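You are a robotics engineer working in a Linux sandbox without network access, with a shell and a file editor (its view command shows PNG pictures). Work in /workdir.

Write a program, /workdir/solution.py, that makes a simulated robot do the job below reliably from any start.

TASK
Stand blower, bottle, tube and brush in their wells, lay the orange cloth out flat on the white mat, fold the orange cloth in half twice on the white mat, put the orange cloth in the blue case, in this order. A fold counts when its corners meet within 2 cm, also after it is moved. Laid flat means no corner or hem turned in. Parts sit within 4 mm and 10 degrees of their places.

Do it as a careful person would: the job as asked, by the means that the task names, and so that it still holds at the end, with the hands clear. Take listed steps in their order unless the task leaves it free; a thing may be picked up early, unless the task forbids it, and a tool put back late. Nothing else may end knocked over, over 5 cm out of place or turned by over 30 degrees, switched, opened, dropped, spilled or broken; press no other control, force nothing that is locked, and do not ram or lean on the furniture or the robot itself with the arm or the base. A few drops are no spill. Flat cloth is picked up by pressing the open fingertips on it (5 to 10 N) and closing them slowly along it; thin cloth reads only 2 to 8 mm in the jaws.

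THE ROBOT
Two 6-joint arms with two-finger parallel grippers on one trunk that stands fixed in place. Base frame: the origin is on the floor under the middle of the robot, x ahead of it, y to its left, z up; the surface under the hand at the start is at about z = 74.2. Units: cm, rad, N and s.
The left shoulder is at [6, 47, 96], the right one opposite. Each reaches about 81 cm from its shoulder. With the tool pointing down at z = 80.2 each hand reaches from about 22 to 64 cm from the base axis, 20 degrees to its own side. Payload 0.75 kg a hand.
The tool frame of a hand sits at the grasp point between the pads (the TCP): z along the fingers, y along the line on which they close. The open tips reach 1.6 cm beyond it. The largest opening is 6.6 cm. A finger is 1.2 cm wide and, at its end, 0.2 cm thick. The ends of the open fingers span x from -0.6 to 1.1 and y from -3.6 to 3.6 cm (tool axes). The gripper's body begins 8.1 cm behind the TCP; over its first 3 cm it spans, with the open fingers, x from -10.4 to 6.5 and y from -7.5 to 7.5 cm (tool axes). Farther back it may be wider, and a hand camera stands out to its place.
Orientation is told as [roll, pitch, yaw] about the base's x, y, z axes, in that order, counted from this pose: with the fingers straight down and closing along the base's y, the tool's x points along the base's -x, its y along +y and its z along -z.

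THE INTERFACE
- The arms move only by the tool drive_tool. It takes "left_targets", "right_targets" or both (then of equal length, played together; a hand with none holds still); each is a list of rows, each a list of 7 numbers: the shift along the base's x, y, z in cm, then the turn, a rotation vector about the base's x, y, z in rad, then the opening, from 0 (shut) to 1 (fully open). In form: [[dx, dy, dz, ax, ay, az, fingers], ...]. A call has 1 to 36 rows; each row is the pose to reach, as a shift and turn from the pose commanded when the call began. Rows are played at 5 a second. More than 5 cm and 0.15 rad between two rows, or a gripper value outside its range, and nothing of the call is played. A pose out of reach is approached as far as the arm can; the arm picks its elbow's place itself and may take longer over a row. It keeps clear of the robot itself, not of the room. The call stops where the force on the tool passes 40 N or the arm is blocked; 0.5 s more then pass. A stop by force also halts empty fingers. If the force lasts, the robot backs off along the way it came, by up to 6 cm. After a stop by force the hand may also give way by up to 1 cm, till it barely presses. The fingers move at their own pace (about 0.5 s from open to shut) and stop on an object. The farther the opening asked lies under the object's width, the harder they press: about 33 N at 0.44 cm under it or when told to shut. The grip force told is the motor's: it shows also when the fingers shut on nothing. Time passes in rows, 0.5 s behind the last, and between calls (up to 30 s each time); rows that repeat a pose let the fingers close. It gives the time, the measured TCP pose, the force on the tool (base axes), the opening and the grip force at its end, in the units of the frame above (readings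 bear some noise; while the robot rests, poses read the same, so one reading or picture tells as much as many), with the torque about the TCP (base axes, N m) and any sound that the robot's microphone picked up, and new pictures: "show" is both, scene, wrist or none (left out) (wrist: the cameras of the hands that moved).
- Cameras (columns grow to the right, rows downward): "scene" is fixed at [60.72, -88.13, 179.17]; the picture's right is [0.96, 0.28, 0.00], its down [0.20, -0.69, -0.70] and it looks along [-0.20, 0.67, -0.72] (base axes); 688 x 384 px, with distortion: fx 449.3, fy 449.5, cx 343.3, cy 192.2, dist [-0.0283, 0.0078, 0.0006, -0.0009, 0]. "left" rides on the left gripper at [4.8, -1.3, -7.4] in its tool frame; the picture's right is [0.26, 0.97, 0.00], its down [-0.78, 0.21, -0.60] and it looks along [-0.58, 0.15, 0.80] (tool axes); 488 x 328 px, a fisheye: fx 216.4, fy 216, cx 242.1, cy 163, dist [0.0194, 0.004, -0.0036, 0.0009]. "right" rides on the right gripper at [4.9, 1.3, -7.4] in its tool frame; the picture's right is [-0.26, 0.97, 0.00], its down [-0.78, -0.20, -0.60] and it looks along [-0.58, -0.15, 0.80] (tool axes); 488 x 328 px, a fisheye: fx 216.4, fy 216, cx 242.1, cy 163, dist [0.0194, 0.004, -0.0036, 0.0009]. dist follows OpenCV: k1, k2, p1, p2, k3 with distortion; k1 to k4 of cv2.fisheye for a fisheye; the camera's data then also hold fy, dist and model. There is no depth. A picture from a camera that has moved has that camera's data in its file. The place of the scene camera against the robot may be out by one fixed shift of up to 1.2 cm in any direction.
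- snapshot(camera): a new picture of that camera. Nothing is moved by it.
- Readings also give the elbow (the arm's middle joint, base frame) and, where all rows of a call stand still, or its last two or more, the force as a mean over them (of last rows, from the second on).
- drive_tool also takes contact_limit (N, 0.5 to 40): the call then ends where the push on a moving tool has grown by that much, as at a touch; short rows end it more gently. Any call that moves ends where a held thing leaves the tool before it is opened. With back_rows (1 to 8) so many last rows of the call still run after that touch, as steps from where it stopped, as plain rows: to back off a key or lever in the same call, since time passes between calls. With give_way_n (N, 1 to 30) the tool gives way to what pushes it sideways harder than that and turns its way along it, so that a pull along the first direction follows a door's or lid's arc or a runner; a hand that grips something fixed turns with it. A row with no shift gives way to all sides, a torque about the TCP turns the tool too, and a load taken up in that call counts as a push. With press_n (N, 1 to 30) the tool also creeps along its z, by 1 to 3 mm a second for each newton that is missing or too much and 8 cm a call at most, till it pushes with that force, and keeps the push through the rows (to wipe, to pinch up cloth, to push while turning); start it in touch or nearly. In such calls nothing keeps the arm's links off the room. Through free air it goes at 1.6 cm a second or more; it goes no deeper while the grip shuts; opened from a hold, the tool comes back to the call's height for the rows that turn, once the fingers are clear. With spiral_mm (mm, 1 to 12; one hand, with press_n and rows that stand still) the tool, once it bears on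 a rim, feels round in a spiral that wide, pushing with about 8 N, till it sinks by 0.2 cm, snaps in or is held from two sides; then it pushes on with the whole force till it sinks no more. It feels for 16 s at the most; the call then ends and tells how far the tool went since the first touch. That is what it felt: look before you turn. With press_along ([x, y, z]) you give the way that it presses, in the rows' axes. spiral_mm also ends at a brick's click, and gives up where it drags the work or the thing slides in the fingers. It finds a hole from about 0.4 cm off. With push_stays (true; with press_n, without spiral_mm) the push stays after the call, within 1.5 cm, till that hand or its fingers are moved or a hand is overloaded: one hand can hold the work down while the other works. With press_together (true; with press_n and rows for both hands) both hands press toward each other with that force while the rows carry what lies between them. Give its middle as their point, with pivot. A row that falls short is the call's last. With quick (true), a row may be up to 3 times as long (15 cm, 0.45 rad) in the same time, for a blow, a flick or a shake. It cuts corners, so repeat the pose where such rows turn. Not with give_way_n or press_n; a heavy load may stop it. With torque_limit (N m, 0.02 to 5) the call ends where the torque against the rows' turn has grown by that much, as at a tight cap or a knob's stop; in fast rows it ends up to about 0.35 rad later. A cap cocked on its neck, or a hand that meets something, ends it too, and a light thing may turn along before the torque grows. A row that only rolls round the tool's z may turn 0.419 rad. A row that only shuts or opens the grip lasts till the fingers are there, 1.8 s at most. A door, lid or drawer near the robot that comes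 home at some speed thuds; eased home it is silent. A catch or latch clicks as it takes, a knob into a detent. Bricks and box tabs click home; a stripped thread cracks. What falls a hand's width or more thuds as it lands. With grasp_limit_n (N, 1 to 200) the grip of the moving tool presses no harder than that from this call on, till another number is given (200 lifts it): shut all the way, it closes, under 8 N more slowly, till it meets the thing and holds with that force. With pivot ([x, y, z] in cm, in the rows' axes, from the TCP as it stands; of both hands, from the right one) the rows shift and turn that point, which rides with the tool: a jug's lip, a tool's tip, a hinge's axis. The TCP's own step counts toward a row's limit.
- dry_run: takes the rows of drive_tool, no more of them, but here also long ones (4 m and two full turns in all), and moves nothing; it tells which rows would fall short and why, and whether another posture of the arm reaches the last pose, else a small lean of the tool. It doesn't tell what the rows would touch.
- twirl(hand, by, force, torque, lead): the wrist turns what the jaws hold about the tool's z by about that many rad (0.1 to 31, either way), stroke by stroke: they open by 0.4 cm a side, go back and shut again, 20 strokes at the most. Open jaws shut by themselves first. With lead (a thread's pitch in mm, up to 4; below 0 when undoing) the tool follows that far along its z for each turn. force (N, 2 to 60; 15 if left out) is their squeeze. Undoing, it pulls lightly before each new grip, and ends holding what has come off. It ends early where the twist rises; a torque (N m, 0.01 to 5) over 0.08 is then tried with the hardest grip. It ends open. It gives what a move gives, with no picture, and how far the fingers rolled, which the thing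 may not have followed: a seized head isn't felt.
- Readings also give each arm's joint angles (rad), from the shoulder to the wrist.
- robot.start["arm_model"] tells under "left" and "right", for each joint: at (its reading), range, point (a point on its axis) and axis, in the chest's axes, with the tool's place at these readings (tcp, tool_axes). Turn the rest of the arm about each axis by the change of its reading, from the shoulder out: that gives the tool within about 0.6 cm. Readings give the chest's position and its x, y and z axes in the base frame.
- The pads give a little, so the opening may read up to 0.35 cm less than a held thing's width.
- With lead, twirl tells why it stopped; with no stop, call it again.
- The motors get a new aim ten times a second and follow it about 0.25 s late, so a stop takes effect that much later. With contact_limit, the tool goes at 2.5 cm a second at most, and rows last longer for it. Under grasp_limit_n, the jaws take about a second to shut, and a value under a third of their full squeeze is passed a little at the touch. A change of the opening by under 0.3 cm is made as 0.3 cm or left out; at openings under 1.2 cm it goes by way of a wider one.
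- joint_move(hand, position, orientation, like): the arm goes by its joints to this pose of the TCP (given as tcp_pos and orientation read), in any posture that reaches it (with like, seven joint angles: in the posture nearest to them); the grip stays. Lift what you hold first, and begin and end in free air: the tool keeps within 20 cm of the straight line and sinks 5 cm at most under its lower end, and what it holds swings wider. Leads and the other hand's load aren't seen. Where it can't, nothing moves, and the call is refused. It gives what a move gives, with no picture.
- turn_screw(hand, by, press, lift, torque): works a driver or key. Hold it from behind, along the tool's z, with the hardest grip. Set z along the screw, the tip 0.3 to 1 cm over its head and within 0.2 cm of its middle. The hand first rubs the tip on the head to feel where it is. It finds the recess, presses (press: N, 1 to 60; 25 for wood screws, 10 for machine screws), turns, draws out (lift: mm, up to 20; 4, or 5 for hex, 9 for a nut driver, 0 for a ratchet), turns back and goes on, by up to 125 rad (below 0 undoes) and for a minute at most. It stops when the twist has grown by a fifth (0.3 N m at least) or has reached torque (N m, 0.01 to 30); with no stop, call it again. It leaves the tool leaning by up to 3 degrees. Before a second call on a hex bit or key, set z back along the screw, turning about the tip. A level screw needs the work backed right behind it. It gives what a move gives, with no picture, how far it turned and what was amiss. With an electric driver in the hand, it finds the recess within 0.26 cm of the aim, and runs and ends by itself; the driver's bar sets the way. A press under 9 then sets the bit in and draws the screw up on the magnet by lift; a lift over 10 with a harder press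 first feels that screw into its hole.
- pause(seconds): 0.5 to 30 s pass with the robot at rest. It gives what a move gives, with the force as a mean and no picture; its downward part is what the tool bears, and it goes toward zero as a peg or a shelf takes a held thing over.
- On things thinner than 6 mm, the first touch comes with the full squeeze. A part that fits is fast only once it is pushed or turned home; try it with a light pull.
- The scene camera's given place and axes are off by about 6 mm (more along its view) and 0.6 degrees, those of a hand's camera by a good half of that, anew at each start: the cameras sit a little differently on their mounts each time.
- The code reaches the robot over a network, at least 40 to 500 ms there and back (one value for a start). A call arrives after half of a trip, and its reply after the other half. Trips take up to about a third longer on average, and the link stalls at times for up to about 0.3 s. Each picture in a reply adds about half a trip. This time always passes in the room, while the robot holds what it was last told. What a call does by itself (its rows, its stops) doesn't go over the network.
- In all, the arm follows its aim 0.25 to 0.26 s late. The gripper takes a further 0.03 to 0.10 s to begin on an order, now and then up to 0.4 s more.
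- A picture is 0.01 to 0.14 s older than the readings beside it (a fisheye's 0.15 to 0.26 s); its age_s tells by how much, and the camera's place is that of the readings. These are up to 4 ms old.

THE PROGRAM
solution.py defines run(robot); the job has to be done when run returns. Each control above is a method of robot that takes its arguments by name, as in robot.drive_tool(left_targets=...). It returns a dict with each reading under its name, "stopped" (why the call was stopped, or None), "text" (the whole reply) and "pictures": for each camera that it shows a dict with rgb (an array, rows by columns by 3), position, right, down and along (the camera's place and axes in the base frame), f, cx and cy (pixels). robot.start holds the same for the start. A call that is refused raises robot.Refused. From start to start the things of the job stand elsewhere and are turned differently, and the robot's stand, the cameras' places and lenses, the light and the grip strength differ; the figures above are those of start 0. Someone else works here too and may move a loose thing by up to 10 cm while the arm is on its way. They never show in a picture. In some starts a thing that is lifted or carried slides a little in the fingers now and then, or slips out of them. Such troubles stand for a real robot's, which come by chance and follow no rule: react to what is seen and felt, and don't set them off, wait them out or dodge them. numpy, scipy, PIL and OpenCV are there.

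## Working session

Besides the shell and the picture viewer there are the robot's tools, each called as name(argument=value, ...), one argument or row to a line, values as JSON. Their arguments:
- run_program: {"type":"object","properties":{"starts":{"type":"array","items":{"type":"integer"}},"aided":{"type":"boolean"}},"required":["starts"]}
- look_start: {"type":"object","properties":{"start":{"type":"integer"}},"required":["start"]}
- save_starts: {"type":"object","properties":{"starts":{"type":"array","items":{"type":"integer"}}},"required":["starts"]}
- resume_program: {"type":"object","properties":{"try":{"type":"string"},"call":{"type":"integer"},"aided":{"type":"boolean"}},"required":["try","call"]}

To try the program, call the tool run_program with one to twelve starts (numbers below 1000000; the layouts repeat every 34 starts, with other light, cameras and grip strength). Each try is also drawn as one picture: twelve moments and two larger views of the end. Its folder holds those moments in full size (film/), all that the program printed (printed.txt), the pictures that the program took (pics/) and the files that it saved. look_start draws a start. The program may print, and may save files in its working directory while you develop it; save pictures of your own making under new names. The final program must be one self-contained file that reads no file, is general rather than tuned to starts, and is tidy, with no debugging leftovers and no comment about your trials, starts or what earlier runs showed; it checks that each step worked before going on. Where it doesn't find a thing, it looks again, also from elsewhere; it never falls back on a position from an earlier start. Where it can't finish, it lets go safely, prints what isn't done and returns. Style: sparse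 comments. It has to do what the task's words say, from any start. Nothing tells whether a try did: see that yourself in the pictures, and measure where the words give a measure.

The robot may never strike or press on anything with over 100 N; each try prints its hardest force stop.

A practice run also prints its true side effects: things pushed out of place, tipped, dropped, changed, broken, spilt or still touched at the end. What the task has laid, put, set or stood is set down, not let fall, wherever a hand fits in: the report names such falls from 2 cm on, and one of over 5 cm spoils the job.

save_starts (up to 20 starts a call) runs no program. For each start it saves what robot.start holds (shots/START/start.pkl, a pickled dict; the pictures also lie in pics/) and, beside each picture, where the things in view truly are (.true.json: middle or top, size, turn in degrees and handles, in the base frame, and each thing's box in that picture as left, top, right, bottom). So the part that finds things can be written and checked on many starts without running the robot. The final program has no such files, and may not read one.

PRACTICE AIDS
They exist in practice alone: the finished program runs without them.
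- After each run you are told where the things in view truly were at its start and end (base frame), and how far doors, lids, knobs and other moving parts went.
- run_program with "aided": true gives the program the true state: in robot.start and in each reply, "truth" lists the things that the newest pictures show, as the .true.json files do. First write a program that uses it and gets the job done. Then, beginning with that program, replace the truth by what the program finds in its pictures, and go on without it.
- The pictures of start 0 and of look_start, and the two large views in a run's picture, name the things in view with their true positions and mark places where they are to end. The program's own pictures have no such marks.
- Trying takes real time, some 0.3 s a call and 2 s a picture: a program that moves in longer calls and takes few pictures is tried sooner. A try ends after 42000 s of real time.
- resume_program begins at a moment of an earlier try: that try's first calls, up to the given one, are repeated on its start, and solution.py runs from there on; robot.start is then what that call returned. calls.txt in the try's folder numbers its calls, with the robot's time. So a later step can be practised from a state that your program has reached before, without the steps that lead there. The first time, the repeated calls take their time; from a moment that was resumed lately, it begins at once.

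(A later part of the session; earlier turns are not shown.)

```bash
cd /workdir && cat src/b_survey.py; grep -l "blunt" runs/*/printed.txt | tr '\n' ' '
```

```text
# ---------------------------------------------------------------- getting to know the workplace

class Cell(Rig):
    """The robot in its workplace, with everything measured against the mat."""

    def __init__(self, robot):
        super().__init__(robot)
        self.mat = None

    def home(self, arm):
        p = arm.shoulder + np.array([25.0, -9.0 * arm.side, 6.0])
        return p, attitude(bearing(p - arm.shoulder))

    def park(self, *arms):
        self.move({arm: [arm.raised(arm.pose, 92 - arm.pose[0][2]), self.home(arm)] for arm in arms}, step=3.5)

    def radial(self, arm, p, tilt=0.0, roll=0.0):
        return np.asarray(p, float), attitude(bearing(p - arm.shoulder), tilt, roll)

    def find_mat(self):
        start = self.robot.start
        views = [self.scene(start)] + [arm.view(start) for arm in self.arms]
        for lean in (0.0, 0.3, None):
            self.mat = Mat.find(views)
            if self.mat:
                return
            if lean is None:
                raise Trouble("the white mat is not to be seen")
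            for arm in self.arms:
                self.go(arm, (self.home(arm)[0] + 6 * UP, attitude(-arm.side * (0.9 - 2 * lean), lean)))
                views.append(self.look(arm))
            views.append(self.scene())

    def calibration_views(self, arm, plan):
        views = []
        for reach, turn, z, tilt, roll in plan:
            yaw = bearing(self.mat.centre - arm.shoulder) + arm.side * turn
            pose = at_height(arm.shoulder + reach * heading(yaw), z), attitude(yaw, tilt, arm.side * roll)
            try:
                self.go(arm, pose, step=3.5, rest=2)
            except OutOfReach:
                continue
            views.append(self.look(arm))
        return views

    def calibrate(self):
        self.find_mat()
        plans = ([(32, 0.0, 101, 0.05, 0.0), (40, 0.45, 101, -0.25, -1.1), (50, 0.35, 99, 0.0, -1.0), (46, 0.0, 98, -0.25, 0.0),
                  (47, -0.2, 96, 0.0, 0.9), (40, -0.15, 94, 0.4, 0.6), (46, 0.0, 108, 0.35, -0.4)],
                 [(36, 0.2, 104, 0.0, -0.4), (48, 0.1, 97, -0.2, -0.5), (44, -0.1, 99, 0.1, 0.5), (36, -0.1, 96, 0.2, 0.2)])
        self.park(*self.arms)
        for arm in self.arms:
            views = []
            for plan in plans:
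                views += self.calibration_views(arm, plan)
                if views and arm.calibrate(views, self.mat) < 0.45:
                    break
            else:
                raise Trouble(f"the {arm.name} camera does not make out the mat")
            if arm is self.left:
                self.mat = Mat(self.mat.centre[:2] - arm.errors[6:8], self.mat.yaw)
                arm.errors[6:8] = 0
                arm.calibrate(views, self.mat)
            self.park(arm)
        self.calibrate_scene()

    def calibrate_scene(self):
        given = self.scene()
        prior = np.r_[[1.5] * 3, [0.015] * 3]
        x = np.zeros(6)

        def moved(x):
            return given.placed(given.p + x[:3], rot(x[3:]) @ given.R)

        for reach in (14, 6, 3):
            points, pixels, normal = self.mat.edges_in(moved(x), reach)
            x = optimize.least_squares(
                lambda x: np.r_[((moved(x).project(points) - pixels) * normal).sum(1), 0.5 * x / prior],
                x, x_scale=prior, loss="soft_l1", f_scale=reach / 8).x
        view = moved(x)
        self.scene_pose = view.p, view.R
        whites = self.mat.white_in(view)
        if len(whites) > 20:
            self.scene_white = np.median(whites, 0)
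```

```bash
cd /workdir && sed -n 121,298p src/a_core.py; sed -n 464,490p src/a_core.py; sed -n 589,604p src/a_core.py; cat runs/291_start269/pics/525_right.json; cat full.py rest.py | head -60; ls -d runs/2[6-9]* | tr '\n' ' '; nproc
```

```text
class View:
    """A picture with the pose of its camera."""

    def __init__(self, picture):
        self.rgb = picture["rgb"]
        self.p = np.array(picture["position"], float)
        self.R = orthonormal(np.array([picture["right"], picture["down"], picture["along"]]).T)
        self.f = np.array([picture["f"], picture.get("fy", picture["f"])])
        self.c = np.array([picture["cx"], picture["cy"]])
        self.dist = np.r_[picture.get("dist", []), np.zeros(5)]
        self.fisheye = picture.get("model") == "fisheye"
        self.white = np.ones(3)
        self.hidden = None

    def placed(self, p, R):
        view = copy.copy(self)
        view.p, view.R = p, R
        return view

    def project(self, points):
        X = (np.asarray(points, float) - self.p) @ self.R
        k = self.dist
        if self.fisheye:
            r = np.hypot(X[..., 0], X[..., 1]) + 1e-9
            t = np.minimum(np.arctan2(r, X[..., 2]), 1.6)
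            bent = t * (1 + t**2 * (k[0] + t**2 * (k[1] + t**2 * (k[2] + t**2 * k[3]))))
            return X[..., :2] * (bent / r)[..., None] * self.f + self.c
        depth = np.maximum(X[..., 2], 1.0)
        x, y = np.clip(X[..., 0] / depth, -2, 2), np.clip(X[..., 1] / depth, -2, 2)
        r2 = x * x + y * y
        s = 1 + r2 * (k[0] + r2 * (k[1] + r2 * k[4]))
        return np.stack([x * s + 2 * k[2] * x * y + k[3] * (r2 + 2 * x * x),
                         y * s + k[2] * (r2 + 2 * y * y) + 2 * k[3] * x * y], -1) * self.f + self.c

    def rays(self, uv):
        m = (np.asarray(uv, float) - self.c) / self.f
        k = self.dist
        if self.fisheye:
            t = r = norm(m) + 1e-9
            for _ in range(5):
                t = r / (1 + t**2 * (k[0] + t**2 * (k[1] + t**2 * (k[2] + t**2 * k[3]))))
            return np.concatenate([m * (np.sin(t) / r)[..., None], np.cos(t)[..., None]], -1) @ self.R.T
        x, y = m[..., 0], m[..., 1]
        for _ in range(5):
            r2 = x * x + y * y
            s = 1 + r2 * (k[0] + r2 * (k[1] + r2 * k[4]))
            x, y = ((m[..., 0] - 2 * k[2] * x * y - k[3] * (r2 + 2 * x * x)) / s,
                    (m[..., 1] - k[2] * (r2 + 2 * y * y) - 2 * k[3] * x * y) / s)
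        return unit(np.stack([x, y, np.ones_like(x)], -1)) @ self.R.T

    def on_plane(self, uv, z):
        ray = self.rays(uv)
        return self.p + ray * ((z - self.p[2]) / np.minimum(ray[..., 2], -1e-3))[..., None]

    def colours(self, blur=0.7):
        rgb = cv2.GaussianBlur(self.rgb.astype(np.float32), (0, 0), blur) / self.white.astype(np.float32)
        if self.hidden is not None:
            rgb[self.hidden] = np.nan
        return rgb

    def across(self, points, tangents, reach):
        """Pixel strips that cross an outline from its left to its right."""
        uv = self.project(points)
        t = unit(self.project(points + 0.02 * unit(tangents)) - uv)
        normal = np.c_[-t[:, 1], t[:, 0]]
        steps = np.arange(-reach, reach + 0.1, 0.5)
        return uv, normal, steps, uv[:, None] + normal[:, None] * steps[None, :, None]

    def edges(self, points, outward, colours, reach):
        """Looks near these points for where their colours end; gives which were found, the pixels and normals."""
        uv, normal, steps, strips = self.across(points, np.cross(outward, points - self.p), reach + 4)
        rgb = sample(self.colours(0.5), strips)
        change = norm(rgb[:, 10:-6] - rgb[:, 6:-10])
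        ends = (change > 7) & (change >= ndimage.maximum_filter1d(change, 3))
        if colours is not None:
            inner, outer = rgb[:, 4:-12] + 4, rgb[:, 12:-4] + 4
            brighter = np.log(inner.mean(-1) / outer.mean(-1)) * np.where(colours == BLACK, -1, 1)[:, None]
            richer = ((tint(inner) - tint(outer))[..., :3] * unit(tint(PALETTE[colours, :1])[..., :3])).sum(-1)
            ends &= np.where(colours[:, None] <= WHITE, brighter > 0.12, richer > 0.02)
        j, height = peak(change, np.where(ends, np.sqrt(change) * (1 - 0.05 * np.abs(steps[8:-8])), 0))
        return height > 0, uv + normal * (steps[8] + 0.5 * j)[:, None], normal


def greenness(rgb):
    return (rgb[..., 1] - rgb[..., 0]) / (rgb.sum(-1) + 20)


class Grid:
    """A top view of a level plane; rows run along x and columns along y."""

    def __init__(self, centre, half, step):
        half = np.broadcast_to(half, 2)
        self.step = step
        self.origin = np.asarray(centre[:2], float) - half
        self.shape = tuple(int(round(2 * h / step)) + 1 for h in half)
        self.xy = self.origin + step * np.stack(np.indices(self.shape), -1)

    def draw(self, view, image, z):
        return sample(image, view.project(at_height(self.xy, z)))


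# ---------------------------------------------------------------- the mat as a landmark

class Mat:
    def __init__(self, centre, yaw):
        self.centre, self.yaw = at_height(centre, MAT_Z), yaw
        self.R = rot(UP * yaw)
        along = np.arange(-17, 17.1)
        sides = [heading(yaw + k * np.pi / 2) for k in range(4)]
        self.edge = np.vstack([self.centre + MAT_HALF * n + np.outer(along, np.cross(n, UP)) for n in sides])
        self.tangent = np.repeat([np.cross(n, UP) for n in sides], len(along), 0)

    def point(self, x, y, z=0.0):
        return self.centre + self.R @ np.array([x, y, z], float)

    def local(self, points):
        return (at_height(points, MAT_Z) - self.centre) @ self.R[:, :2]

    def ground(self, points):
        return np.where(np.abs(self.local(points)).max(-1) < MAT_HALF, MAT_Z, TABLE_Z)

    def on_table(self, points, margin=0.0):
        x, y = np.moveaxis(self.local(points), -1, 0)
        return (x > NEAR_EDGE + margin) & (x < FAR_WALL - margin) & (np.abs(y) < SIDE_WALL - margin)

    @classmethod
    def find(cls, views):
        """The best match of a white square in a green surround, or None."""
        grid = Grid((48, 0), (50, 60), 0.5)
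        evidence = np.zeros((2,) + grid.shape, np.float32)
        for view in views:
            top = np.nan_to_num(grid.draw(view, view.colours(), MAT_Z))
            green = (greenness(top) > 0.075) & (top[..., 1] > top[..., 2])
            white = ~green & (top.min(-1) > 0.7 * top.max(-1)) & (top.min(-1) > 0.62 * np.percentile(top.min(-1), 95))
            evidence += np.array([white, green]) * (1.0 if view.fisheye else 2.0)
        offsets = Grid((0, 0), 30, 0.5).xy
        best = (0.0, None, None)
        for yaw in np.radians(np.arange(-44, 46, 2)):
            reach = np.abs(offsets @ rot(UP * yaw)[:2, :2]).max(-1)
            inner = ((reach > MAT_HALF - 4) & (reach < MAT_HALF)).astype(np.float32)
            outer = ((reach > MAT_HALF) & (reach < MAT_HALF + 3)).astype(np.float32)
            sums = [cv2.filter2D(evidence[0] - evidence[1], -1, k / k.sum(), borderType=cv2.BORDER_CONSTANT)
                    for k in (inner, -outer)]
            score = np.minimum(sums[0], -sums[1]) + 0.5 * (sums[0] - sums[1])
            i = np.unravel_index(score.argmax(), score.shape)
            if score[i] > best[0]:
                best = (score[i], grid.xy[i], yaw)
        return cls(best[1], best[2]) if best[0] > 0.5 else None

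    def edges_in(self, view, reach):
        """Edge points of the mat, the pixels where they show, and the edge normals there."""
        uv, normal, steps, strips = view.across(self.edge, self.tangent, reach + 4)
        rgb = sample(view.colours(), strips)
        red, green = rgb[..., 0], greenness(rgb)
        fits = ((green[:, :-12] - green[:, 12:] > 0.05) & (green[:, :-12] > 0.07) & (np.abs(green[:, 12:]) < 0.07)
                & (red[:, 12:] > 1.5 * red[:, :-12]) & (red[:, :-12] > 15) & (rgb[:, :-12, 1] > rgb[:, :-12, 2]))
        rise = red[:, 8:-4] - red[:, 4:-8]
        j, height = peak(rise, np.where(fits, rise, 0))
        found = height > 8
        return self.edge[found], (uv + normal * (steps[6] + 0.5 * j)[:, None])[found], normal[found]

    def trued(self, view):
        """The view, turned till the mat's edges show where they are."""
        for reach in (28, 12, 5, 3):
            points, pixels, normal = self.edges_in(view, reach)
            if len(points) < 12:
                break
            miss, *turned = (((view.placed(view.p, rot(turn) @ view.R).project(points) - pixels) * normal).sum(1) for turn in 0.01 * np.eye(4, 3, -1))
            J, weight = (np.array(turned) - miss).T, 1 / (1 + (3 * miss / reach) ** 2)
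            view = view.placed(view.p, rot(-0.01 * np.linalg.solve(J.T * weight @ J + 3 * np.eye(3), J.T * weight @ miss)) @ view.R)
        return view

    def white_in(self, view):
        inside = self.centre + 0.85 * (self.edge - self.centre)
        rgb = sample(view.rgb.astype(np.float32), view.project(inside))
        rgb = rgb[(rgb.min(-1) > 70) & (rgb.min(-1) > 0.7 * rgb.max(-1)) & (rgb.max(-1) < 250)]
        return rgb / rgb.mean(-1, keepdims=True)

    def camera(self, p, R, errors=None):
        e = self.errors if errors is None else errors
        return p + R @ (self.mount[0] + e[13:16]), R @ rot(e[16:19]) @ self.mount[1]

    def view(self, reading):
        view = View(reading["pictures"][self.name])
        view.q = np.array(reading[self.name + "_joint angles"])[JOINTS]
        view.opening = reading[self.name + "_opening"]
        view.white = self.white
        p, R = self.nominal(view.q)
        if self.mount is None:
            self.mount = R.T @ (view.p - p), R.T @ view.R
        view.hidden = self.hidden if view.opening > FULL_OPEN - 0.3 else None
        # the camera's given place is finer than the joint readings
        _, _, points, axes = self.forward(view.q, np.zeros_like(self.errors))
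        J = np.vstack([np.cross(axes, view.p - points).T, 20 * axes.T])
        miss = np.r_[view.p - p - R @ self.mount[0], 20 * rotvec(view.R @ (R @ self.mount[1]).T)]
        view.q = view.q + np.linalg.solve(J.T @ J + 25 * np.eye(6), J.T @ miss)
        return self.corrected(view)

    def corrected(self, view, errors=None):
        tool = self.forward(view.q, errors)[:2]
        view = view.placed(*self.camera(*tool, errors))
        view.tool = tool
        return view

    # -- calibration
    def call(self, tool, **arguments):
        try:
            reply = getattr(self.robot, tool)(**arguments)
        except self.robot.Refused as refusal:
            raise Trouble(f"{tool} was refused: {refusal}") from refusal
        self.reading = {**self.reading, **reply}
        return reply

    def look(self, arm):
        return arm.view({**self.reading, **self.call("snapshot", camera=arm.name)})

    def scene(self, reply=None):
        view = View((reply or self.call("snapshot", camera="scene"))["pictures"]["scene"])
        view.white = self.scene_white
        return view.placed(*self.scene_pose) if self.scene_pose else view

{"position": [44.96, -25.18, 111.76], "right": [-0.9589, 0.2786, 0.0523], "down": [0.2174, 0.6044, 0.7665], "along": [0.1819, 0.7465, -0.6401], "f": 216.4, "cx": 242.1, "cy": 163.0, "fy": 216.0, "dist": [0.0194, 0.004, -0.0036, 0.0009], "model": "fisheye", "age_s": 0.191}ROUNDS=64
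def run(robot):
    def body(c):
        try:
            c.calibrate(); c.calibrated=1; c.pack_items()
            checkpoint(c,'packed'); log('CALL',c.ncalls)
            c.pack_cloth(); c.park(*c.arms); log('DONE',c.reading['t'],c.ncalls)
        except Trouble as e:
            log('FAILED',traceback.format_exc()[-500:]); print('FAILED',e); c.let_go_of_all()
    record(Job,robot,body)
def run(robot):
    global ROUNDS
    V.update(popq()); log('SEEN 0 VARIANT',V); e=Exp(robot,'/workdir/runs/%s/packed'%V['state']); ROUNDS=V.get('rounds',12)
    def body(c):
        c.cloth_at=c.mat.centre; c.creased=V.get('creased',False); c.strokes=np.array(V.get('strokes',[0.]*6),float)
        c.pack_cloth(); c.park(*c.arms); log('DONE',c.reading['t'],c.ncalls)
    record(e.c,robot,body)
runs/260_start123 runs/261_start123 runs/262_start123 runs/263_start123 runs/264_start123 runs/265_start123 runs/266_start123 runs/267_start128 runs/267_start132 runs/267_start133 runs/267_start134 runs/267_start135 runs/267_start136 runs/267_start137 runs/267_start138 runs/267_start139 runs/267_start145 runs/267_start147 runs/267_start154 runs/268_start123 runs/269_start123 runs/270_start123 runs/271_start123 runs/272_start123 runs/273_start123 runs/274_start123 runs/275_start123 runs/276_start123 runs/277_start123 runs/278_start123 runs/279_start123 runs/280_start123 runs/281_start123 runs/282_start123 runs/283_start123 runs/284_start200 runs/284_start201 runs/284_start202 runs/284_start203 runs/284_start204 runs/284_start205 runs/284_start206 runs/284_start207 runs/284_start208 runs/284_start209 runs/284_start210 runs/284_start211 runs/285_start212 runs/285_start213 runs/285_start214 runs/285_start215 runs/285_start216 runs/285_start217 runs/285_start218 runs/285_start219 runs/285_start220 runs/285_start221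 runs/285_start222 runs/285_start223 runs/286_start240 runs/286_start241 runs/286_start242 runs/286_start243 runs/286_start244 runs/286_start245 runs/286_start246 runs/286_start247 runs/286_start248 runs/286_start249 runs/286_start250 runs/286_start251 runs/287_start241 runs/287_start243 runs/287_start244 runs/288_start240 runs/288_start243 runs/288_start244 runs/288_start245 runs/288_start246 runs/289_start221 runs/290_start243 runs/290_start246 runs/290_start252 runs/290_start253 runs/290_start254 runs/290_start255 runs/290_start256 runs/290_start257 runs/290_start258 runs/290_start259 runs/290_start260 runs/290_start261 runs/291_start262 runs/291_start263 runs/291_start264 runs/291_start265 runs/291_start266 runs/291_start267 runs/291_start268 runs/291_start269 runs/291_start270 runs/291_start271 runs/291_start272 runs/291_start273 2
```

```bash
cd /workdir && cat src/[a-y]_*.py dev.py > lib.py && cat > t60.py <<'E'
from lib import *
import json,sys
def view(f):
    j=json.load(open(f+'.json')); j['rgb']=cv2.imread(f+'.png')[:,:,::-1].copy(); return View(j)
def fit(mat,v):
    v=mat.trued(v); x=np.zeros(6); prior=np.r_[[1.]*3,[.05]*3]
    mv=lambda x:v.placed(v.p+x[:3],rot(x[3:])@v.R)
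    for reach in (8,3):
        P,px,n=mat.edges_in(mv(x),reach)
        if len(P)<12: break
        x=optimize.least_squares(lambda x:np.r_[((mv(x).project(P)-px)*n).sum(1),.5*x/prior],x,x_scale=prior,loss='soft_l1',f_scale=reach/8).x
    v=mv(x); w=mat.white_in(v)
    if len(w)>10: v.white=np.median(w,0)
    return v
def pairs_of(d):
    F=sorted(glob.glob(d+'/pics/*_left.json'),key=lambda f:int(os.path.basename(f).split('_')[0])); out=[]
    for f in F:
        n=int(os.path.basename(f).split('_')[0]); j=json.load(open(f))
        if n>200 and j['position'][2]>98 and os.path.exists(f'{d}/pics/{n+1:03d}_right.png'): out.append(n)
    return out
if __name__=='__main__':
  for d in sys.argv[1:]:
    N=pairs_of(d); res=[]
    S=sorted(glob.glob(d+'/pics/*_scene.json'))[0][:-5]
    L=sorted(glob.glob(d+'/pics/0*_left.json'))[:5]
    mat=Mat.find([view(S)]+[view(f[:-5]) for f in L]); prev=None
    for n in N:
        try:
            vs=[fit(mat,view(f'{d}/pics/{n:03d}_left')),fit(mat,view(f'{d}/pics/{n+1:03d}_right'))]; o=Outline(vs,mat.centre)
        except Exception as e: prev=None; continue
        if prev and prev[1].area>780 and 370<o.area<480 and n-prev[0]<32:
            m,p=prev; print(d[5:],m,round(p.area),'blunt',-p.depth(p.corners()),'dent',p.dents()[0],flush=True)
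            dump(dict(views=p.views,centre=p.centre,mat=mat,n=m,d=d),f'flats/{d[5:]}_{m}')
        prev=n,o
E
mkdir -p flats; (python3 t60.py runs/291_* runs/290_* > f1.txt 2>&1 & python3 t60.py runs/286_* runs/285_* > f2.txt 2>&1; wait); cat f1.txt f2.txt
```

```text
291_start262 845 842 blunt [0.35 0.57 0.38 0.17] dent [ 0.39  0.64  0.52 -0.16]
291_start263 628 832 blunt [0.31 0.33 0.39 0.29] dent [0.75 0.11 0.64 0.22]
291_start264 563 842 blunt [0.26 0.32 0.3  0.26] dent [-0.07  0.67  0.77  0.2 ]
291_start265 402 850 blunt [0.36 0.46 0.3  0.28] dent [ 0.43  0.52  0.63 -0.12]
291_start266 613 839 blunt [0.19 0.51 0.36 0.38] dent [0.27 0.58 0.24 0.31]
291_start266 847 847 blunt [0.29 0.27 0.31 0.39] dent [0.16 0.08 0.36 0.15]
291_start267 505 829 blunt [0.38 0.37 0.4  0.11] dent [0.28 0.45 0.04 0.47]
291_start268 458 826 blunt [0.23 0.44 0.11 0.38] dent [ 0.12  0.62 -0.06  0.42]
291_start269 524 849 blunt [0.39 1.04 0.54 0.14] dent [0.32 1.05 0.57 0.11]
291_start270 974 851 blunt [0.25 0.4  0.35 0.23] dent [0.4  0.4  0.3  0.25]
291_start271 696 849 blunt [0.71 0.2  0.3  0.24] dent [0.58 0.4  0.48 0.1 ]
291_start272 1193 836 blunt [0.16 0.27 0.33 0.8 ] dent [0.42 0.29 0.62 0.78]
291_start272 1869 828 blunt [0.65 0.27 0.16 0.33] dent [0.68 0.46 0.39 0.47]
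291_start272 2025 833 blunt [0.2  0.39 0.26 0.25] dent [0.37 0.52 0.7  0.37]
291_start273 918 835 blunt [0.41 0.32 0.28 0.21] dent [0.35 0.45 0.41 0.33]
290_start243 470 839 blunt [0.46 0.51 0.28 0.25] dent [0.38 0.5  0.24 0.32]
290_start243 800 835 blunt [0.23 0.24 0.39 0.35] dent [0.3  0.52 0.56 0.52]
290_start243 1053 831 blunt [0.59 0.1  0.5  0.13] dent [ 0.49  0.05  0.48 -0.01]
290_start243 1736 842 blunt [0.35 0.18 0.38 0.53] dent [0.18 0.4  0.21 0.43]
290_start243 2200 813 blunt [0.6  0.38 0.51 0.36] dent [0.4  0.28 0.23 0.51]
290_start243 2376 823 blunt [0.37 0.14 0.34 0.14] dent [ 0.14  0.27  0.19 -0.1 ]
290_start246 825 836 blunt [0.14 0.71 0.3  0.31] dent [0.63 1.13 0.54 0.25]
290_start246 1169 830 blunt [0.5  0.28 0.14 0.22] dent [0.64 0.21 0.13 0.06]
290_start246 1507 843 blunt [0.54 0.43 0.41 0.37] dent [0.52 0.34 0.42 0.42]
290_start246 1835 819 blunt [0.25 0.33 0.3  0.54] dent [-0.1   0.54  0.07  0.39]
290_start246 2102 850 blunt [0.74 0.32 0.53 0.32] dent [1.13 0.62 0.58 0.79]
290_start252 910 834 blunt [0.46 0.16 0.35 0.15] dent [ 0.01  0.31  0.18 -0.01]
290_start253 535 834 blunt [0.41 0.34 0.35 0.24] dent [0.74 0.2  0.44 0.05]
290_start254 493 840 blunt [0.33 0.46 0.27 0.18] dent [0.44 0.43 0.47 0.24]
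290_start255 550 843 blunt [0.34 0.2  0.23 0.32] dent [0.47 0.06 0.53 0.44]
290_start257 522 843 blunt [0.27 0.4  0.35 0.14] dent [0.53 0.3  0.59 0.18]
290_start258 477 831 blunt [0.61 0.06 0.35 0.34] dent [0.08 0.05 0.09 0.33]
290_start259 480 844 blunt [0.43 0.31 0.5  0.23] dent [0.61 0.17 1.02 0.03]
290_start260 423 847 blunt [0.11 0.38 0.53 0.29] dent [0.02 0.42 0.76 0.2 ]
290_start260 1852 825 blunt [0.09 0.12 0.3  0.66] dent [0.03 0.32 0.39 0.55]
290_start260 2133 827 blunt [0.39 0.42 0.31 0.13] dent [ 0.49  0.39  0.57 -0.3 ]
290_start260 2610 823 blunt [0.3  0.44 0.18 0.33] dent [0.29 0.54 0.52 0.25]
290_start261 876 844 blunt [0.41 0.46 0.4  0.36] dent [0.74 0.59 0.53 0.01]
290_start261 1519 835 blunt [0.39 0.36 0.36 0.46] dent [0.25 0.11 0.75 0.33]
286_start240 700 854 blunt [0.22 0.5  0.47 0.41] dent [0.15 0.45 0.91 0.31]
286_start240 996 822 blunt [0.3  0.46 0.28 0.34] dent [0.54 0.64 0.74 0.1 ]
286_start240 1224 837 blunt [0.41 0.5  0.49 0.21] dent [0.64 0.36 0.53 0.16]
286_start240 1605 835 blunt [0.44 0.22 0.4  0.38] dent [-0.01  0.38  0.36  0.29]
286_start241 546 849 blunt [0.23 0.24 0.48 0.25] dent [-0.06  0.2   0.57  0.23]
286_start242 641 790 blunt [0.4  0.41 0.3  0.48] dent [-0.58  0.36  0.31  0.17]
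286_start244 440 850 blunt [0.38 0.2  0.54 0.16] dent [ 0.44  0.17  0.88 -0.07]
286_start244 1145 855 blunt [0.3  0.03 0.41 0.25] dent [0.51 0.44 0.44 0.16]
286_start245 547 842 blunt [0.29 0.35 0.37 0.16] dent [0.32 0.66 0.58 0.33]
286_start245 1066 810 blunt [0.3  0.41 0.24 0.46] dent [0.46 0.43 0.23 0.37]
286_start246 1352 834 blunt [-0.04  1.14  0.15  0.51] dent [0.11 1.13 0.12 0.18]
286_start247 559 847 blunt [0.45 0.47 0.32 0.42] dent [0.32 0.52 0.42 0.37]
286_start248 451 842 blunt [0.44 0.33 0.28 0.14] dent [0.68 0.63 0.18 0.1 ]
286_start249 445 841 blunt [0.41 0.32 0.37 0.21] dent [0.48 0.36 0.29 0.14]
286_start250 456 842 blunt [0.32 0.31 0.32 0.35] dent [0.02 0.53 0.2  0.27]
286_start251 433 846 blunt [0.43 0.3  0.25 0.46] dent [0.34 0.32 0.18 0.41]
285_start212 552 836 blunt [0.34 0.36 0.21 0.35] dent [0.33 0.21 0.06 0.56]
285_start213 566 856 blunt [0.6  0.79 0.39 0.32] dent [0.67 1.1  0.45 0.28]
285_start213 728 841 blunt [0.36 0.32 0.18 0.34] dent [0.38 0.4  0.11 0.44]
285_start213 1208 831 blunt [0.37 0.41 0.38 0.37] dent [0.5  0.72 0.43 0.35]
285_start214 493 831 blunt [0.35 0.21 0.6  0.35] dent [0.33 0.09 0.67 0.54]
285_start215 474 843 blunt [0.41 0.26 0.35 0.1 ] dent [ 0.2   0.33  0.29 -0.01]
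285_start216 448 834 blunt [0.28 0.25 0.67 0.11] dent [0.53 0.2  1.19 0.01]
285_start217 543 843 blunt [0.37 0.19 0.72 0.33] dent [0.47 0.23 0.4  0.45]
285_start218 500 845 blunt [0.4  0.17 0.29 0.33] dent [ 0.28  0.55  0.24 -0.07]
285_start219 548 838 blunt [0.62 0.46 0.29 0.14] dent [0.75 0.59 0.31 0.36]
285_start219 859 838 blunt [0.52 0.43 0.55 0.12] dent [0.49 0.63 0.69 0.14]
285_start219 1220 849 blunt [0.41 0.49 0.43 0.26] dent [0.58 0.39 0.7  0.47]
285_start220 620 856 blunt [0.35 0.29 0.3  0.25] dent [0.21 0.39 0.43 0.4 ]
285_start221 459 852 blunt [0.52 0.32 0.42 0.2 ] dent [0.71 0.27 0.58 0.09]
285_start222 550 845 blunt [0.62 0.25 0.21 0.26] dent [0.65 0.28 0.26 0.21]
285_start223 602 850 blunt [1.13 0.26 0.43 0.29] dent [1.05 0.14 0.56 0.06]
```

```bash
cd /workdir && cat > t61.py <<'E'
from t60 import *
rows=[]
for f in sorted(glob.glob('flats/*.pkl')):
    n=load(f); o=Outline(n['views'],n['centre']); C=o.corners(); b=-o.depth(C)
    for i in range(4):
        if b[i]>.57: rows.append((b[i],i,C[i],n))
rows.sort(key=lambda r:-r[0]); ims=[]
for b,i,c,n in rows[:18]:
    d,m,mat=n['d'],n['n'],n['mat']; side='right' if i<2 else 'left'
    vs=[n['views'][i<2]]+[fit(mat,view(f'{d}/pics/{k:03d}_{side}')) for k in range(m+2,m+9) if os.path.exists(f'{d}/pics/{k:03d}_{side}.png')][:2]
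    g=Grid(c,5,10/160)
    t=[np.nan_to_num(g.draw(v,v.rgb.astype(np.float32),MAT_Z+.1)).clip(0,255).astype(np.uint8)[::-1,::-1] for v in vs]
    while len(t)<3: t.append(t[0]*0)
    im=np.hstack(t).copy(); cv2.putText(im,f'{d[5:8]}/{d[-3:]} {m} c{i} {b:.2f}',(3,14),0,.5,(0,0,255),1); ims.append(im)
sheet(ims,'v/a.png',3)
E
python3 t61.py
```

```text
(no output)
```

View /workdir/v/a.png

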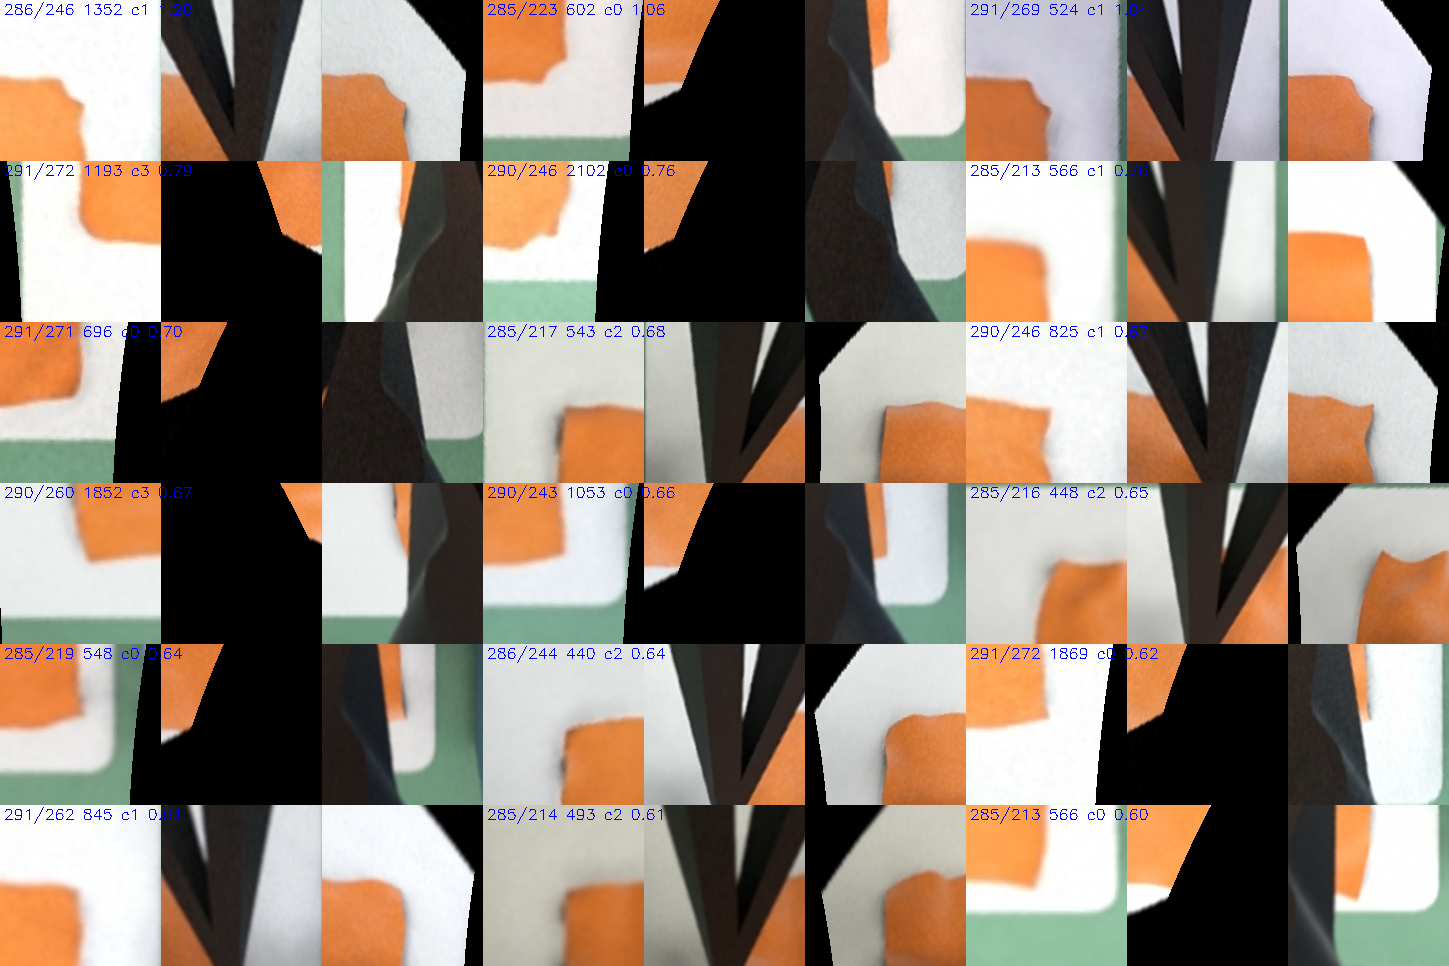

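```bash
cd /workdir && cat > t62.py <<'E'
from t60 import *
def widths(o,view,depth=.5):
    out=[]
    for c in o.corners():
        g=Grid(c,4,.1); way=unit(c-o.centre)[:2]; rgb=g.draw(view,view.colours(),MAT_Z+.1)
        reach=(g.xy[is_orange(rgb)]-c[:2])@way
        out.append(np.nan if np.isnan(rgb[20:60,20:60]).any() or not len(reach) else np.sum(reach>reach.max()-depth)*.01/depth)
    return np.array(out)
def merged(o,depth=.5):
    out=[]
    for c in o.corners():
        way=unit(c-o.centre); r=o.points@way; out.append(np.ptp(cross(way,o.points[r>r.max()-depth])))
    return np.array(out)
def spans(o,view,depth=.5):
    cloth=o.grid.xy[o.cover(view)[0]&ndimage.binary_dilation(o.mask,iterations=12)]; out=[]
    for c in o.corners():
        way=unit(c-o.centre)[:2]; r=cloth@way; out.append(np.ptp(cross(way,cloth[r>r.max()-depth])))
    return np.array(out)
if __name__=='__main__':
  rows=[]
  for f in sorted(glob.glob('flats/*.pkl')):
    n=load(f); o=Outline(n['views'],n['centre']); b=-o.depth(o.corners()); W=[widths(o,v) for v in o.views]; S=[spans(o,v) for v in o.views]; M=merged(o)
    for i in range(4): k=int(i<2); rows.append((S[k][i],S[1-k][i],W[k][i],W[1-k][i],M[i],b[i],f[6:-4],i))
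  rows.sort(key=lambda r:-r[0])
  for r in rows[:25]: print(np.array(r[:6]),*r[6:])
  print(np.nanpercentile(np.array([r[:6] for r in rows]),[5,50,90,97],axis=0))
E
python3 t62.py
```

```text
[3.17 3.66 2.08 2.9  3.01 1.2 ] 286_start246_1352 1
[3.07 0.2  2.52 0.34 2.58 1.06] 285_start223_602 0
[2.87 3.86 1.76 3.   2.8  1.04] 291_start269_524 1
[2.67 1.98 1.94 1.3  2.77 0.79] 291_start272_1193 3
[2.28 1.58 1.68 1.22 2.47 0.76] 285_start213_566 1
[2.08 1.49 1.14 0.54 1.99 0.49] 286_start246_1352 3
[1.98 1.29 1.42 1.   1.98 0.66] 290_start243_1053 0
[1.88 0.89 1.3   nan 1.95 0.6 ] 285_start222_550 0
[1.88 1.19 1.44 1.04 1.77 0.65] 285_start216_448 2
[1.88 1.69 1.32 1.28 1.78 0.36] 285_start212_552 1
[1.88 1.49 1.24 1.04 1.72 0.67] 290_start260_1852 3
[1.88 2.48 1.4  2.22 1.8  0.61] 285_start214_493 2
[1.88 1.61 1.22 1.04 1.53 0.43] 290_start246_1507 1
[1.88 2.28 1.6  1.9  1.79 0.61] 291_start262_845 1
[1.88 1.19 1.5  1.   1.76 0.4 ] 286_start249_445 0
[1.78 1.39 1.22 1.2  1.73 0.35] 286_start244_1145 3
[1.78 1.29 1.46 1.1  1.7  0.43] 286_start240_1224 1
[1.78 1.78 1.44 1.62 1.72 0.54] 285_start223_602 2
[1.78 1.39 1.34 1.18 1.49 0.43] 290_start260_423 1
[1.69 1.49 1.14 1.14 1.5  0.42] 290_start261_1519 0
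[1.69 1.3  1.04 1.04 1.21 0.6 ] 290_start243_2200 0
[1.69 1.   1.32 0.94 1.17 0.26] 290_start246_1169 1
[1.69 1.09 1.48 0.96 1.73 0.43] 285_start219_548 1
[1.69 1.29 1.3  0.76 1.26 0.3 ] 285_start220_620 1
[1.69 7.03 1.1   nan 1.76 0.45] 285_start213_1208 3
[[1.09 0.99 0.88 0.37 1.14 0.13]
 [1.29 1.49 1.08 1.1  1.44 0.34]
 [1.69 1.88 1.3  1.52 1.72 0.52]
 [1.88 2.67 1.48 1.76 1.88 0.67]]
```

```bash
cd /workdir && cat > t63.py <<'E'
from t62 import *
rows=[]
for d in sys.argv[2:]:
  for f in sorted(glob.glob(d+'/note*.pkl')):
    n=load(f)
    if n['own'] is None or np.sort(norm(n['own'][:,None]-n['own']).ravel())[4]<23: continue
    o=Outline(n['views'],n['centre'])
    if not o.is_folded(0) or len(o.views)<2: continue
    C=o.corners(); b=-o.depth(C); S=[spans(o,v) for v in o.views[:2]]; M=merged(o)
    for i in range(4):
        k=int(i<2); t=n['own'][norm(n['own']-C[i]).argmin()]; g=Grid(C[i],4,8/130); v=o.views[k]
        im=np.nan_to_num(g.draw(v,v.rgb.astype(np.float32),MAT_Z+.1)).clip(0,255).astype(np.uint8)[::-1,::-1].copy()
        cv2.circle(im,tuple(int(x) for x in (130-g.cell(t))[::-1]),3,(0,255,255),1)
        rows.append((S[k][i],S[1-k][i],M[i],b[i],(C[i]-t)@unit(C[i]-o.centre),t[2]-MAT_Z,n['open'],f[5:-4],i,im))
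pickle.dump(rows,open(sys.argv[1],'wb'))
E
(python3 t63.py r1.pkl runs/284_* runs/267_* & python3 t63.py r2.pkl runs/285_* runs/28[789]_* runs/27?_*; wait); cat > t64.py <<'E'
from lib import *
rows=pickle.load(open('r1.pkl','rb'))+pickle.load(open('r2.pkl','rb')); print(len(rows))
rows.sort(key=lambda r:-max(r[0],r[2])); ims=[]
for r in rows[:44]:
    im=r[-1]; cv2.putText(im,'%.1f %.1f %.2f'%(r[0],r[2],r[3]),(2,12),0,.45,(0,0,255),1); cv2.putText(im,'in %.1f z %.1f'%r[4:6],(2,125),0,.45,(0,0,255),1); ims.append(im)
rest=sorted(rows[44:],key=lambda r:-r[4])
for r in rest[:11]:
    im=r[-1]; cv2.putText(im,'%.1f %.1f %.2f'%(r[0],r[2],r[3]),(2,12),0,.45,(255,0,255),1); cv2.putText(im,'in %.1f z %.1f'%r[4:6],(2,125),0,.45,(0,0,255),1); ims.append(im)
sheet(ims,'v/a.png',11)
for r in rows[:24]: print(np.array(r[:6]),*r[6:9])
print(np.nanpercentile(np.array([r[:6] for r in rows]),[5,50,90,97],axis=0))
E
python3 t64.py
```

```text
1148
[3.57 3.66 3.28 1.34 2.03 0.1 ] 0.97 284_start210/note38 1
[3.47 2.28 3.48 1.33 1.66 1.3 ] 0.96 284_start203/note08 2
[3.47 2.38 3.29 1.39 1.88 1.3 ] 0.95 284_start203/note06 2
[3.28 0.9  3.22 1.15 1.93 0.1 ] 0.98 267_start138/note08 0
[3.27 1.88 3.03 1.19 1.28 2.  ] 0.98 267_start133/note24 2
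[3.27 0.89 3.02 1.26 2.   0.1 ] 1.0 285_start223/note14 0
[3.17 0.78 3.07 1.13 1.9  0.1 ] 0.98 285_start223/note11 0
[3.17 0.59 3.03 1.18 2.03 0.1 ] 0.99 285_start223/note13 0
[3.17 0.69 3.03 1.27 1.98 0.1 ] 0.99 285_start223/note12 0
[3.17 0.89 3.03 1.16 1.94 0.1 ] 1.0 267_start138/note09 0
[3.07 0.79 3.15 1.08 1.84 0.1 ] 0.99 285_start223/note15 0
[3.08 1.4  1.97 0.6  0.4  1.  ] 0.95 267_start145/note28 1
[3.07 0.8  3.03 1.23 1.98 0.1 ] 0.97 285_start223/note10 0
[3.07 1.79 2.53 0.8  1.04 1.2 ] 0.96 267_start147/note38 2
[2.98 2.28 3.   1.17 1.48 1.3 ] 0.95 284_start203/note07 2
[2.97 2.18 3.   0.93 0.99 1.  ] 0.97 267_start145/note27 2
[2.87 2.08 2.82 1.03 1.32 1.1 ] 0.98 284_start200/note10 1
[2.87 1.49 1.75 0.8  0.79 1.  ] 0.96 267_start145/note32 1
[2.87 2.08 1.8  0.65 0.51 1.  ] 0.96 267_start145/note33 1
[2.87 1.88 2.79 1.12 1.13 1.9 ] 0.97 267_start133/note23 2
[2.87 1.29 1.94 0.82 0.78 1.  ] 0.95 267_start145/note34 1
[2.87 1.39 2.6  1.02 1.16 1.4 ] 1.0 285_start219/note41 1
[2.67 0.79 2.81 0.96 0.92 1.3 ] 0.96 267_start128/note23 0
[2.67 1.39 2.77 0.92 0.95 1.4 ] 0.96 267_start128/note20 0
[[ 1.09  0.5   1.17  0.14 -0.27  0.1 ]
 [ 1.49  1.18  1.47  0.37  0.03  0.3 ]
 [ 1.91  1.88  1.93  0.63  0.43  1.2 ]
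 [ 2.64  2.28  2.5   0.86  0.92  1.6 ]]
```

View /workdir/v/a.png

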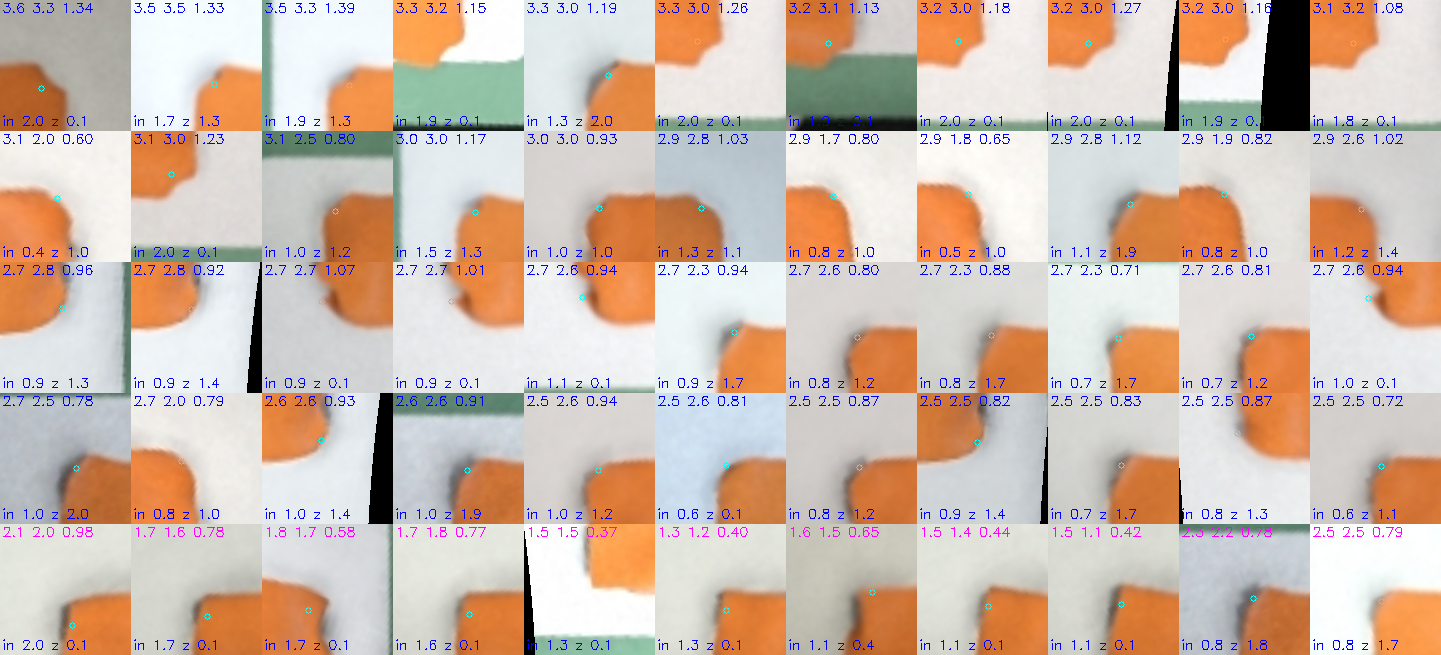

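```bash
cd /workdir && cat > t65.py <<'E'
from lib import *
rows=pickle.load(open('r1.pkl','rb'))+pickle.load(open('r2.pkl','rb')); ims=[]
for r in sorted([r for r in rows if max(r[0],r[2])<2.4],key=lambda r:-r[4])[:10]:
    n=load('runs/'+r[7]); o=Outline(n['views'],n['centre']); d,k=r[7].split('/note')
    L=open(f'runs/{d}/log.txt').read().split(f'SEEN {int(k)} ')[1]; step=[l for l in L.split('\n') if l.startswith('STEP')][:6]
    print(np.array(r[:6]),*r[6:9],round(o.area),o.sides(),o.dents(),[s[5:] for s in step]); ims.append(draw_note(n,int(r[8]<2),300,19,o,r[7][9:]))
sheet(ims,'v/a.png',5)
E
python3 t65.py; for d in 284_start210 267_start138 285_start223; do echo $d; grep -E "^SEEN|^STEP|blunt" runs/$d/log.txt | awk '/^SEEN/{printf "\n%s %s", $2,$5} /^STEP/{printf " %s",$2} /blunt/{printf " %s",$0}' | tr '\n' ';' | cut -c1-1500; echo; done
```

```text
[2.08 2.08 2.   0.98 1.98 0.1 ] 0.93 285_start217/note04 2 807 [29.56 27.72 28.19 28.94] (array([0.54, 0.81, 0.96, 0.92]), np.float64(0.5237089197481123)) ['smooth', 'smooth', 'smooth', 'uncurl', 'uncurl', 'smooth']
[1.69 2.28 1.55 0.78 1.73 0.1 ] 0.96 285_start217/note06 2 826 [29.39 28.35 27.91 29.64] (array([0.12, 0.63, 0.81, 0.53]), np.float64(0.5589790344238281)) ['smooth', 'uncurl', 'uncurl', 'smooth', 'first_fold', 'smooth']
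[1.79 3.08 1.74 0.58 1.73 0.1 ] 0.97 267_start138/note03 1 832 [29.22 28.34 28.92 29.3 ] (array([0.56, 0.97, 0.67, 0.8 ]), np.float64(0.502420576433061)) ['square_up', 'smooth', 'turn_round', 'smooth', 'smooth', 'square_up']
[1.68 1.88 1.76 0.77 1.61 0.1 ] 0.95 285_start217/note05 2 818 [29.45 28.91 27.82 28.78] (array([0.51, 0.75, 0.85, 0.56]), np.float64(0.5462265014648438)) ['smooth', 'smooth', 'uncurl', 'uncurl', 'smooth', 'first_fold']
[1.49 0.69 1.5  0.37 1.29 0.1 ] 0.97 285_start220/note08 3 840 [29.58 29.21 28.74 28.76] (array([0.55, 0.62, 0.76, 0.82]), np.float64(0.3489953617296342)) ['smooth', 'uncurl', 'smooth', 'first_fold', 'crease', 'slide']
[1.29 1.49 1.21 0.4  1.27 0.1 ] 0.97 285_start217/note10 2 828 [29.04 28.47 29.13 28.68] (array([0.03, 0.51, 0.84, 0.69]), np.float64(0.5924224853515625)) ['first_fold', 'smooth', 'smooth', 'smooth', 'first_fold', 'crease']
[1.58 1.78 1.47 0.65 1.09 0.4 ] 0.97 285_start214/note06 2 831 [29.15 28.18 29.05 29.2 ] (array([0.32, 0.16, 1.18, 0.34]), np.float64(0.3774508972305961)) ['uncurl', 'smooth', 'uncurl', 'first_fold', 'crease', 'slide']
[1.49 1.69 1.43 0.44 1.07 0.1 ] 0.96 285_start217/note07 2 819 [29.22 28.04 28.6  28.9 ] (array([0.18, 0.57, 0.62, 0.61]), np.float64(0.6862183008726597)) ['uncurl', 'uncurl', 'smooth', 'first_fold', 'smooth', 'smooth']
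[1.49 1.69 1.14 0.42 1.06 0.1 ] 0.95 285_start217/note08 2 824 [29.08 28.89 28.43 28.81] (array([0.1 , 0.5 , 0.65, 0.84]), np.float64(0.6791877746582031)) ['uncurl', 'smooth', 'first_fold', 'smooth', 'smooth', 'smooth']
[2.28 1.69 2.25 0.78 0.82 1.8 ] 0.96 267_start137/note08 2 823 [28.26 28.9  29.22 28.35] (array([-0.03,  0.68,  0.71,  0.2 ]), np.float64(0.5096740139813757)) ['smooth', 'first_fold', 'crease', 'slide', 'second_fold', 'slide']
284_start210
;0 172 spread_once;1 277 spread_once;2 353 spread_once;3 398 spread_once;4 376 spread_once;5 554 spread_once;6 685 spread_once;7 697 spread_once;8 721 spread_once;9 778 smooth;10 780 smooth;11 794 smooth;12 844   blunt [0.47 0.13 0.65 0.17] uncurl;13 828   blunt [0.58 0.33 0.59 0.19] first_fold;14 414 crease;15 421 slide;16 426 second_fold;17 214 slide;18 217 spread_once;19 324 spread_once;20 365 spread_once;21 265 spread_once;22 716 spread_once;23 757 smooth;24 773 smooth;25 752 spread_once;26 777 smooth;27 785 smooth;28 813 smooth;29 812 square_up;30 822 smooth;31 825   blunt [0.31 0.14 1.4  0.18] uncurl;32 822   blunt [0.32 0.19 1.16 0.15] uncurl;33 821 spread_once;34 805 smooth;35 818 smooth;36 834 smooth;37 818 smooth;38 829 square_up;39 838   blunt [0.18 1.13 0.27 0.47] uncurl;40 833   blunt [0.17 1.37 0.24 0.45] uncurl;41 831 turn_over;42 661 spread_once;43 673 spread_once;44 311 spread_once;45 303 spread_once;46 666 spread_once;47 545 spread_once;48 700 spread_once;49 780 square_up;50 771 smooth;51 811 smooth;52 835 smooth;53 838   blunt [0.49 1.43 0.43 0.35] uncurl;54 820   blunt [0.37 0.71 0.33 0.33] turn_over;55 671 spread_once

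267_start138
;0 200 spread_once;1 322 spread_once;2 826 smooth;3 832 square_up;4 845 smooth;5 846 turn_round;6 809 smooth;7 824 smooth;8 844 square_up;9 851 smooth;10 836 square_up;11 842 smooth;12 837 first_fold;13 420 crease;14 423 slide;15 423 second_fold;16 217 slide;17 217 stow;18 229

285_start223
;0 188 spread_once;1 327 spread_once;2 569 spread_once;3 606 spread_once;4 649 spread_once;5 760 square_up;6 771 spread_once;7 625 spread_once;8 761 spread_once;9 814 smooth;10 831 smooth;11 835 square_up;12 848   blunt [1.27 0.27 0.5  0.17] uncurl;13 851   blunt [1.12 0.3  0.45 0.17] uncurl;14 855   blunt [1.22 0.37 0.5  0.23] uncurl;15 851   blunt [1.09 0.34 0.49 0.27] first_fold;16 421 crease;17 427 slide;18 426 second_fold;19 212 slide;20 212 stow;21 233
```

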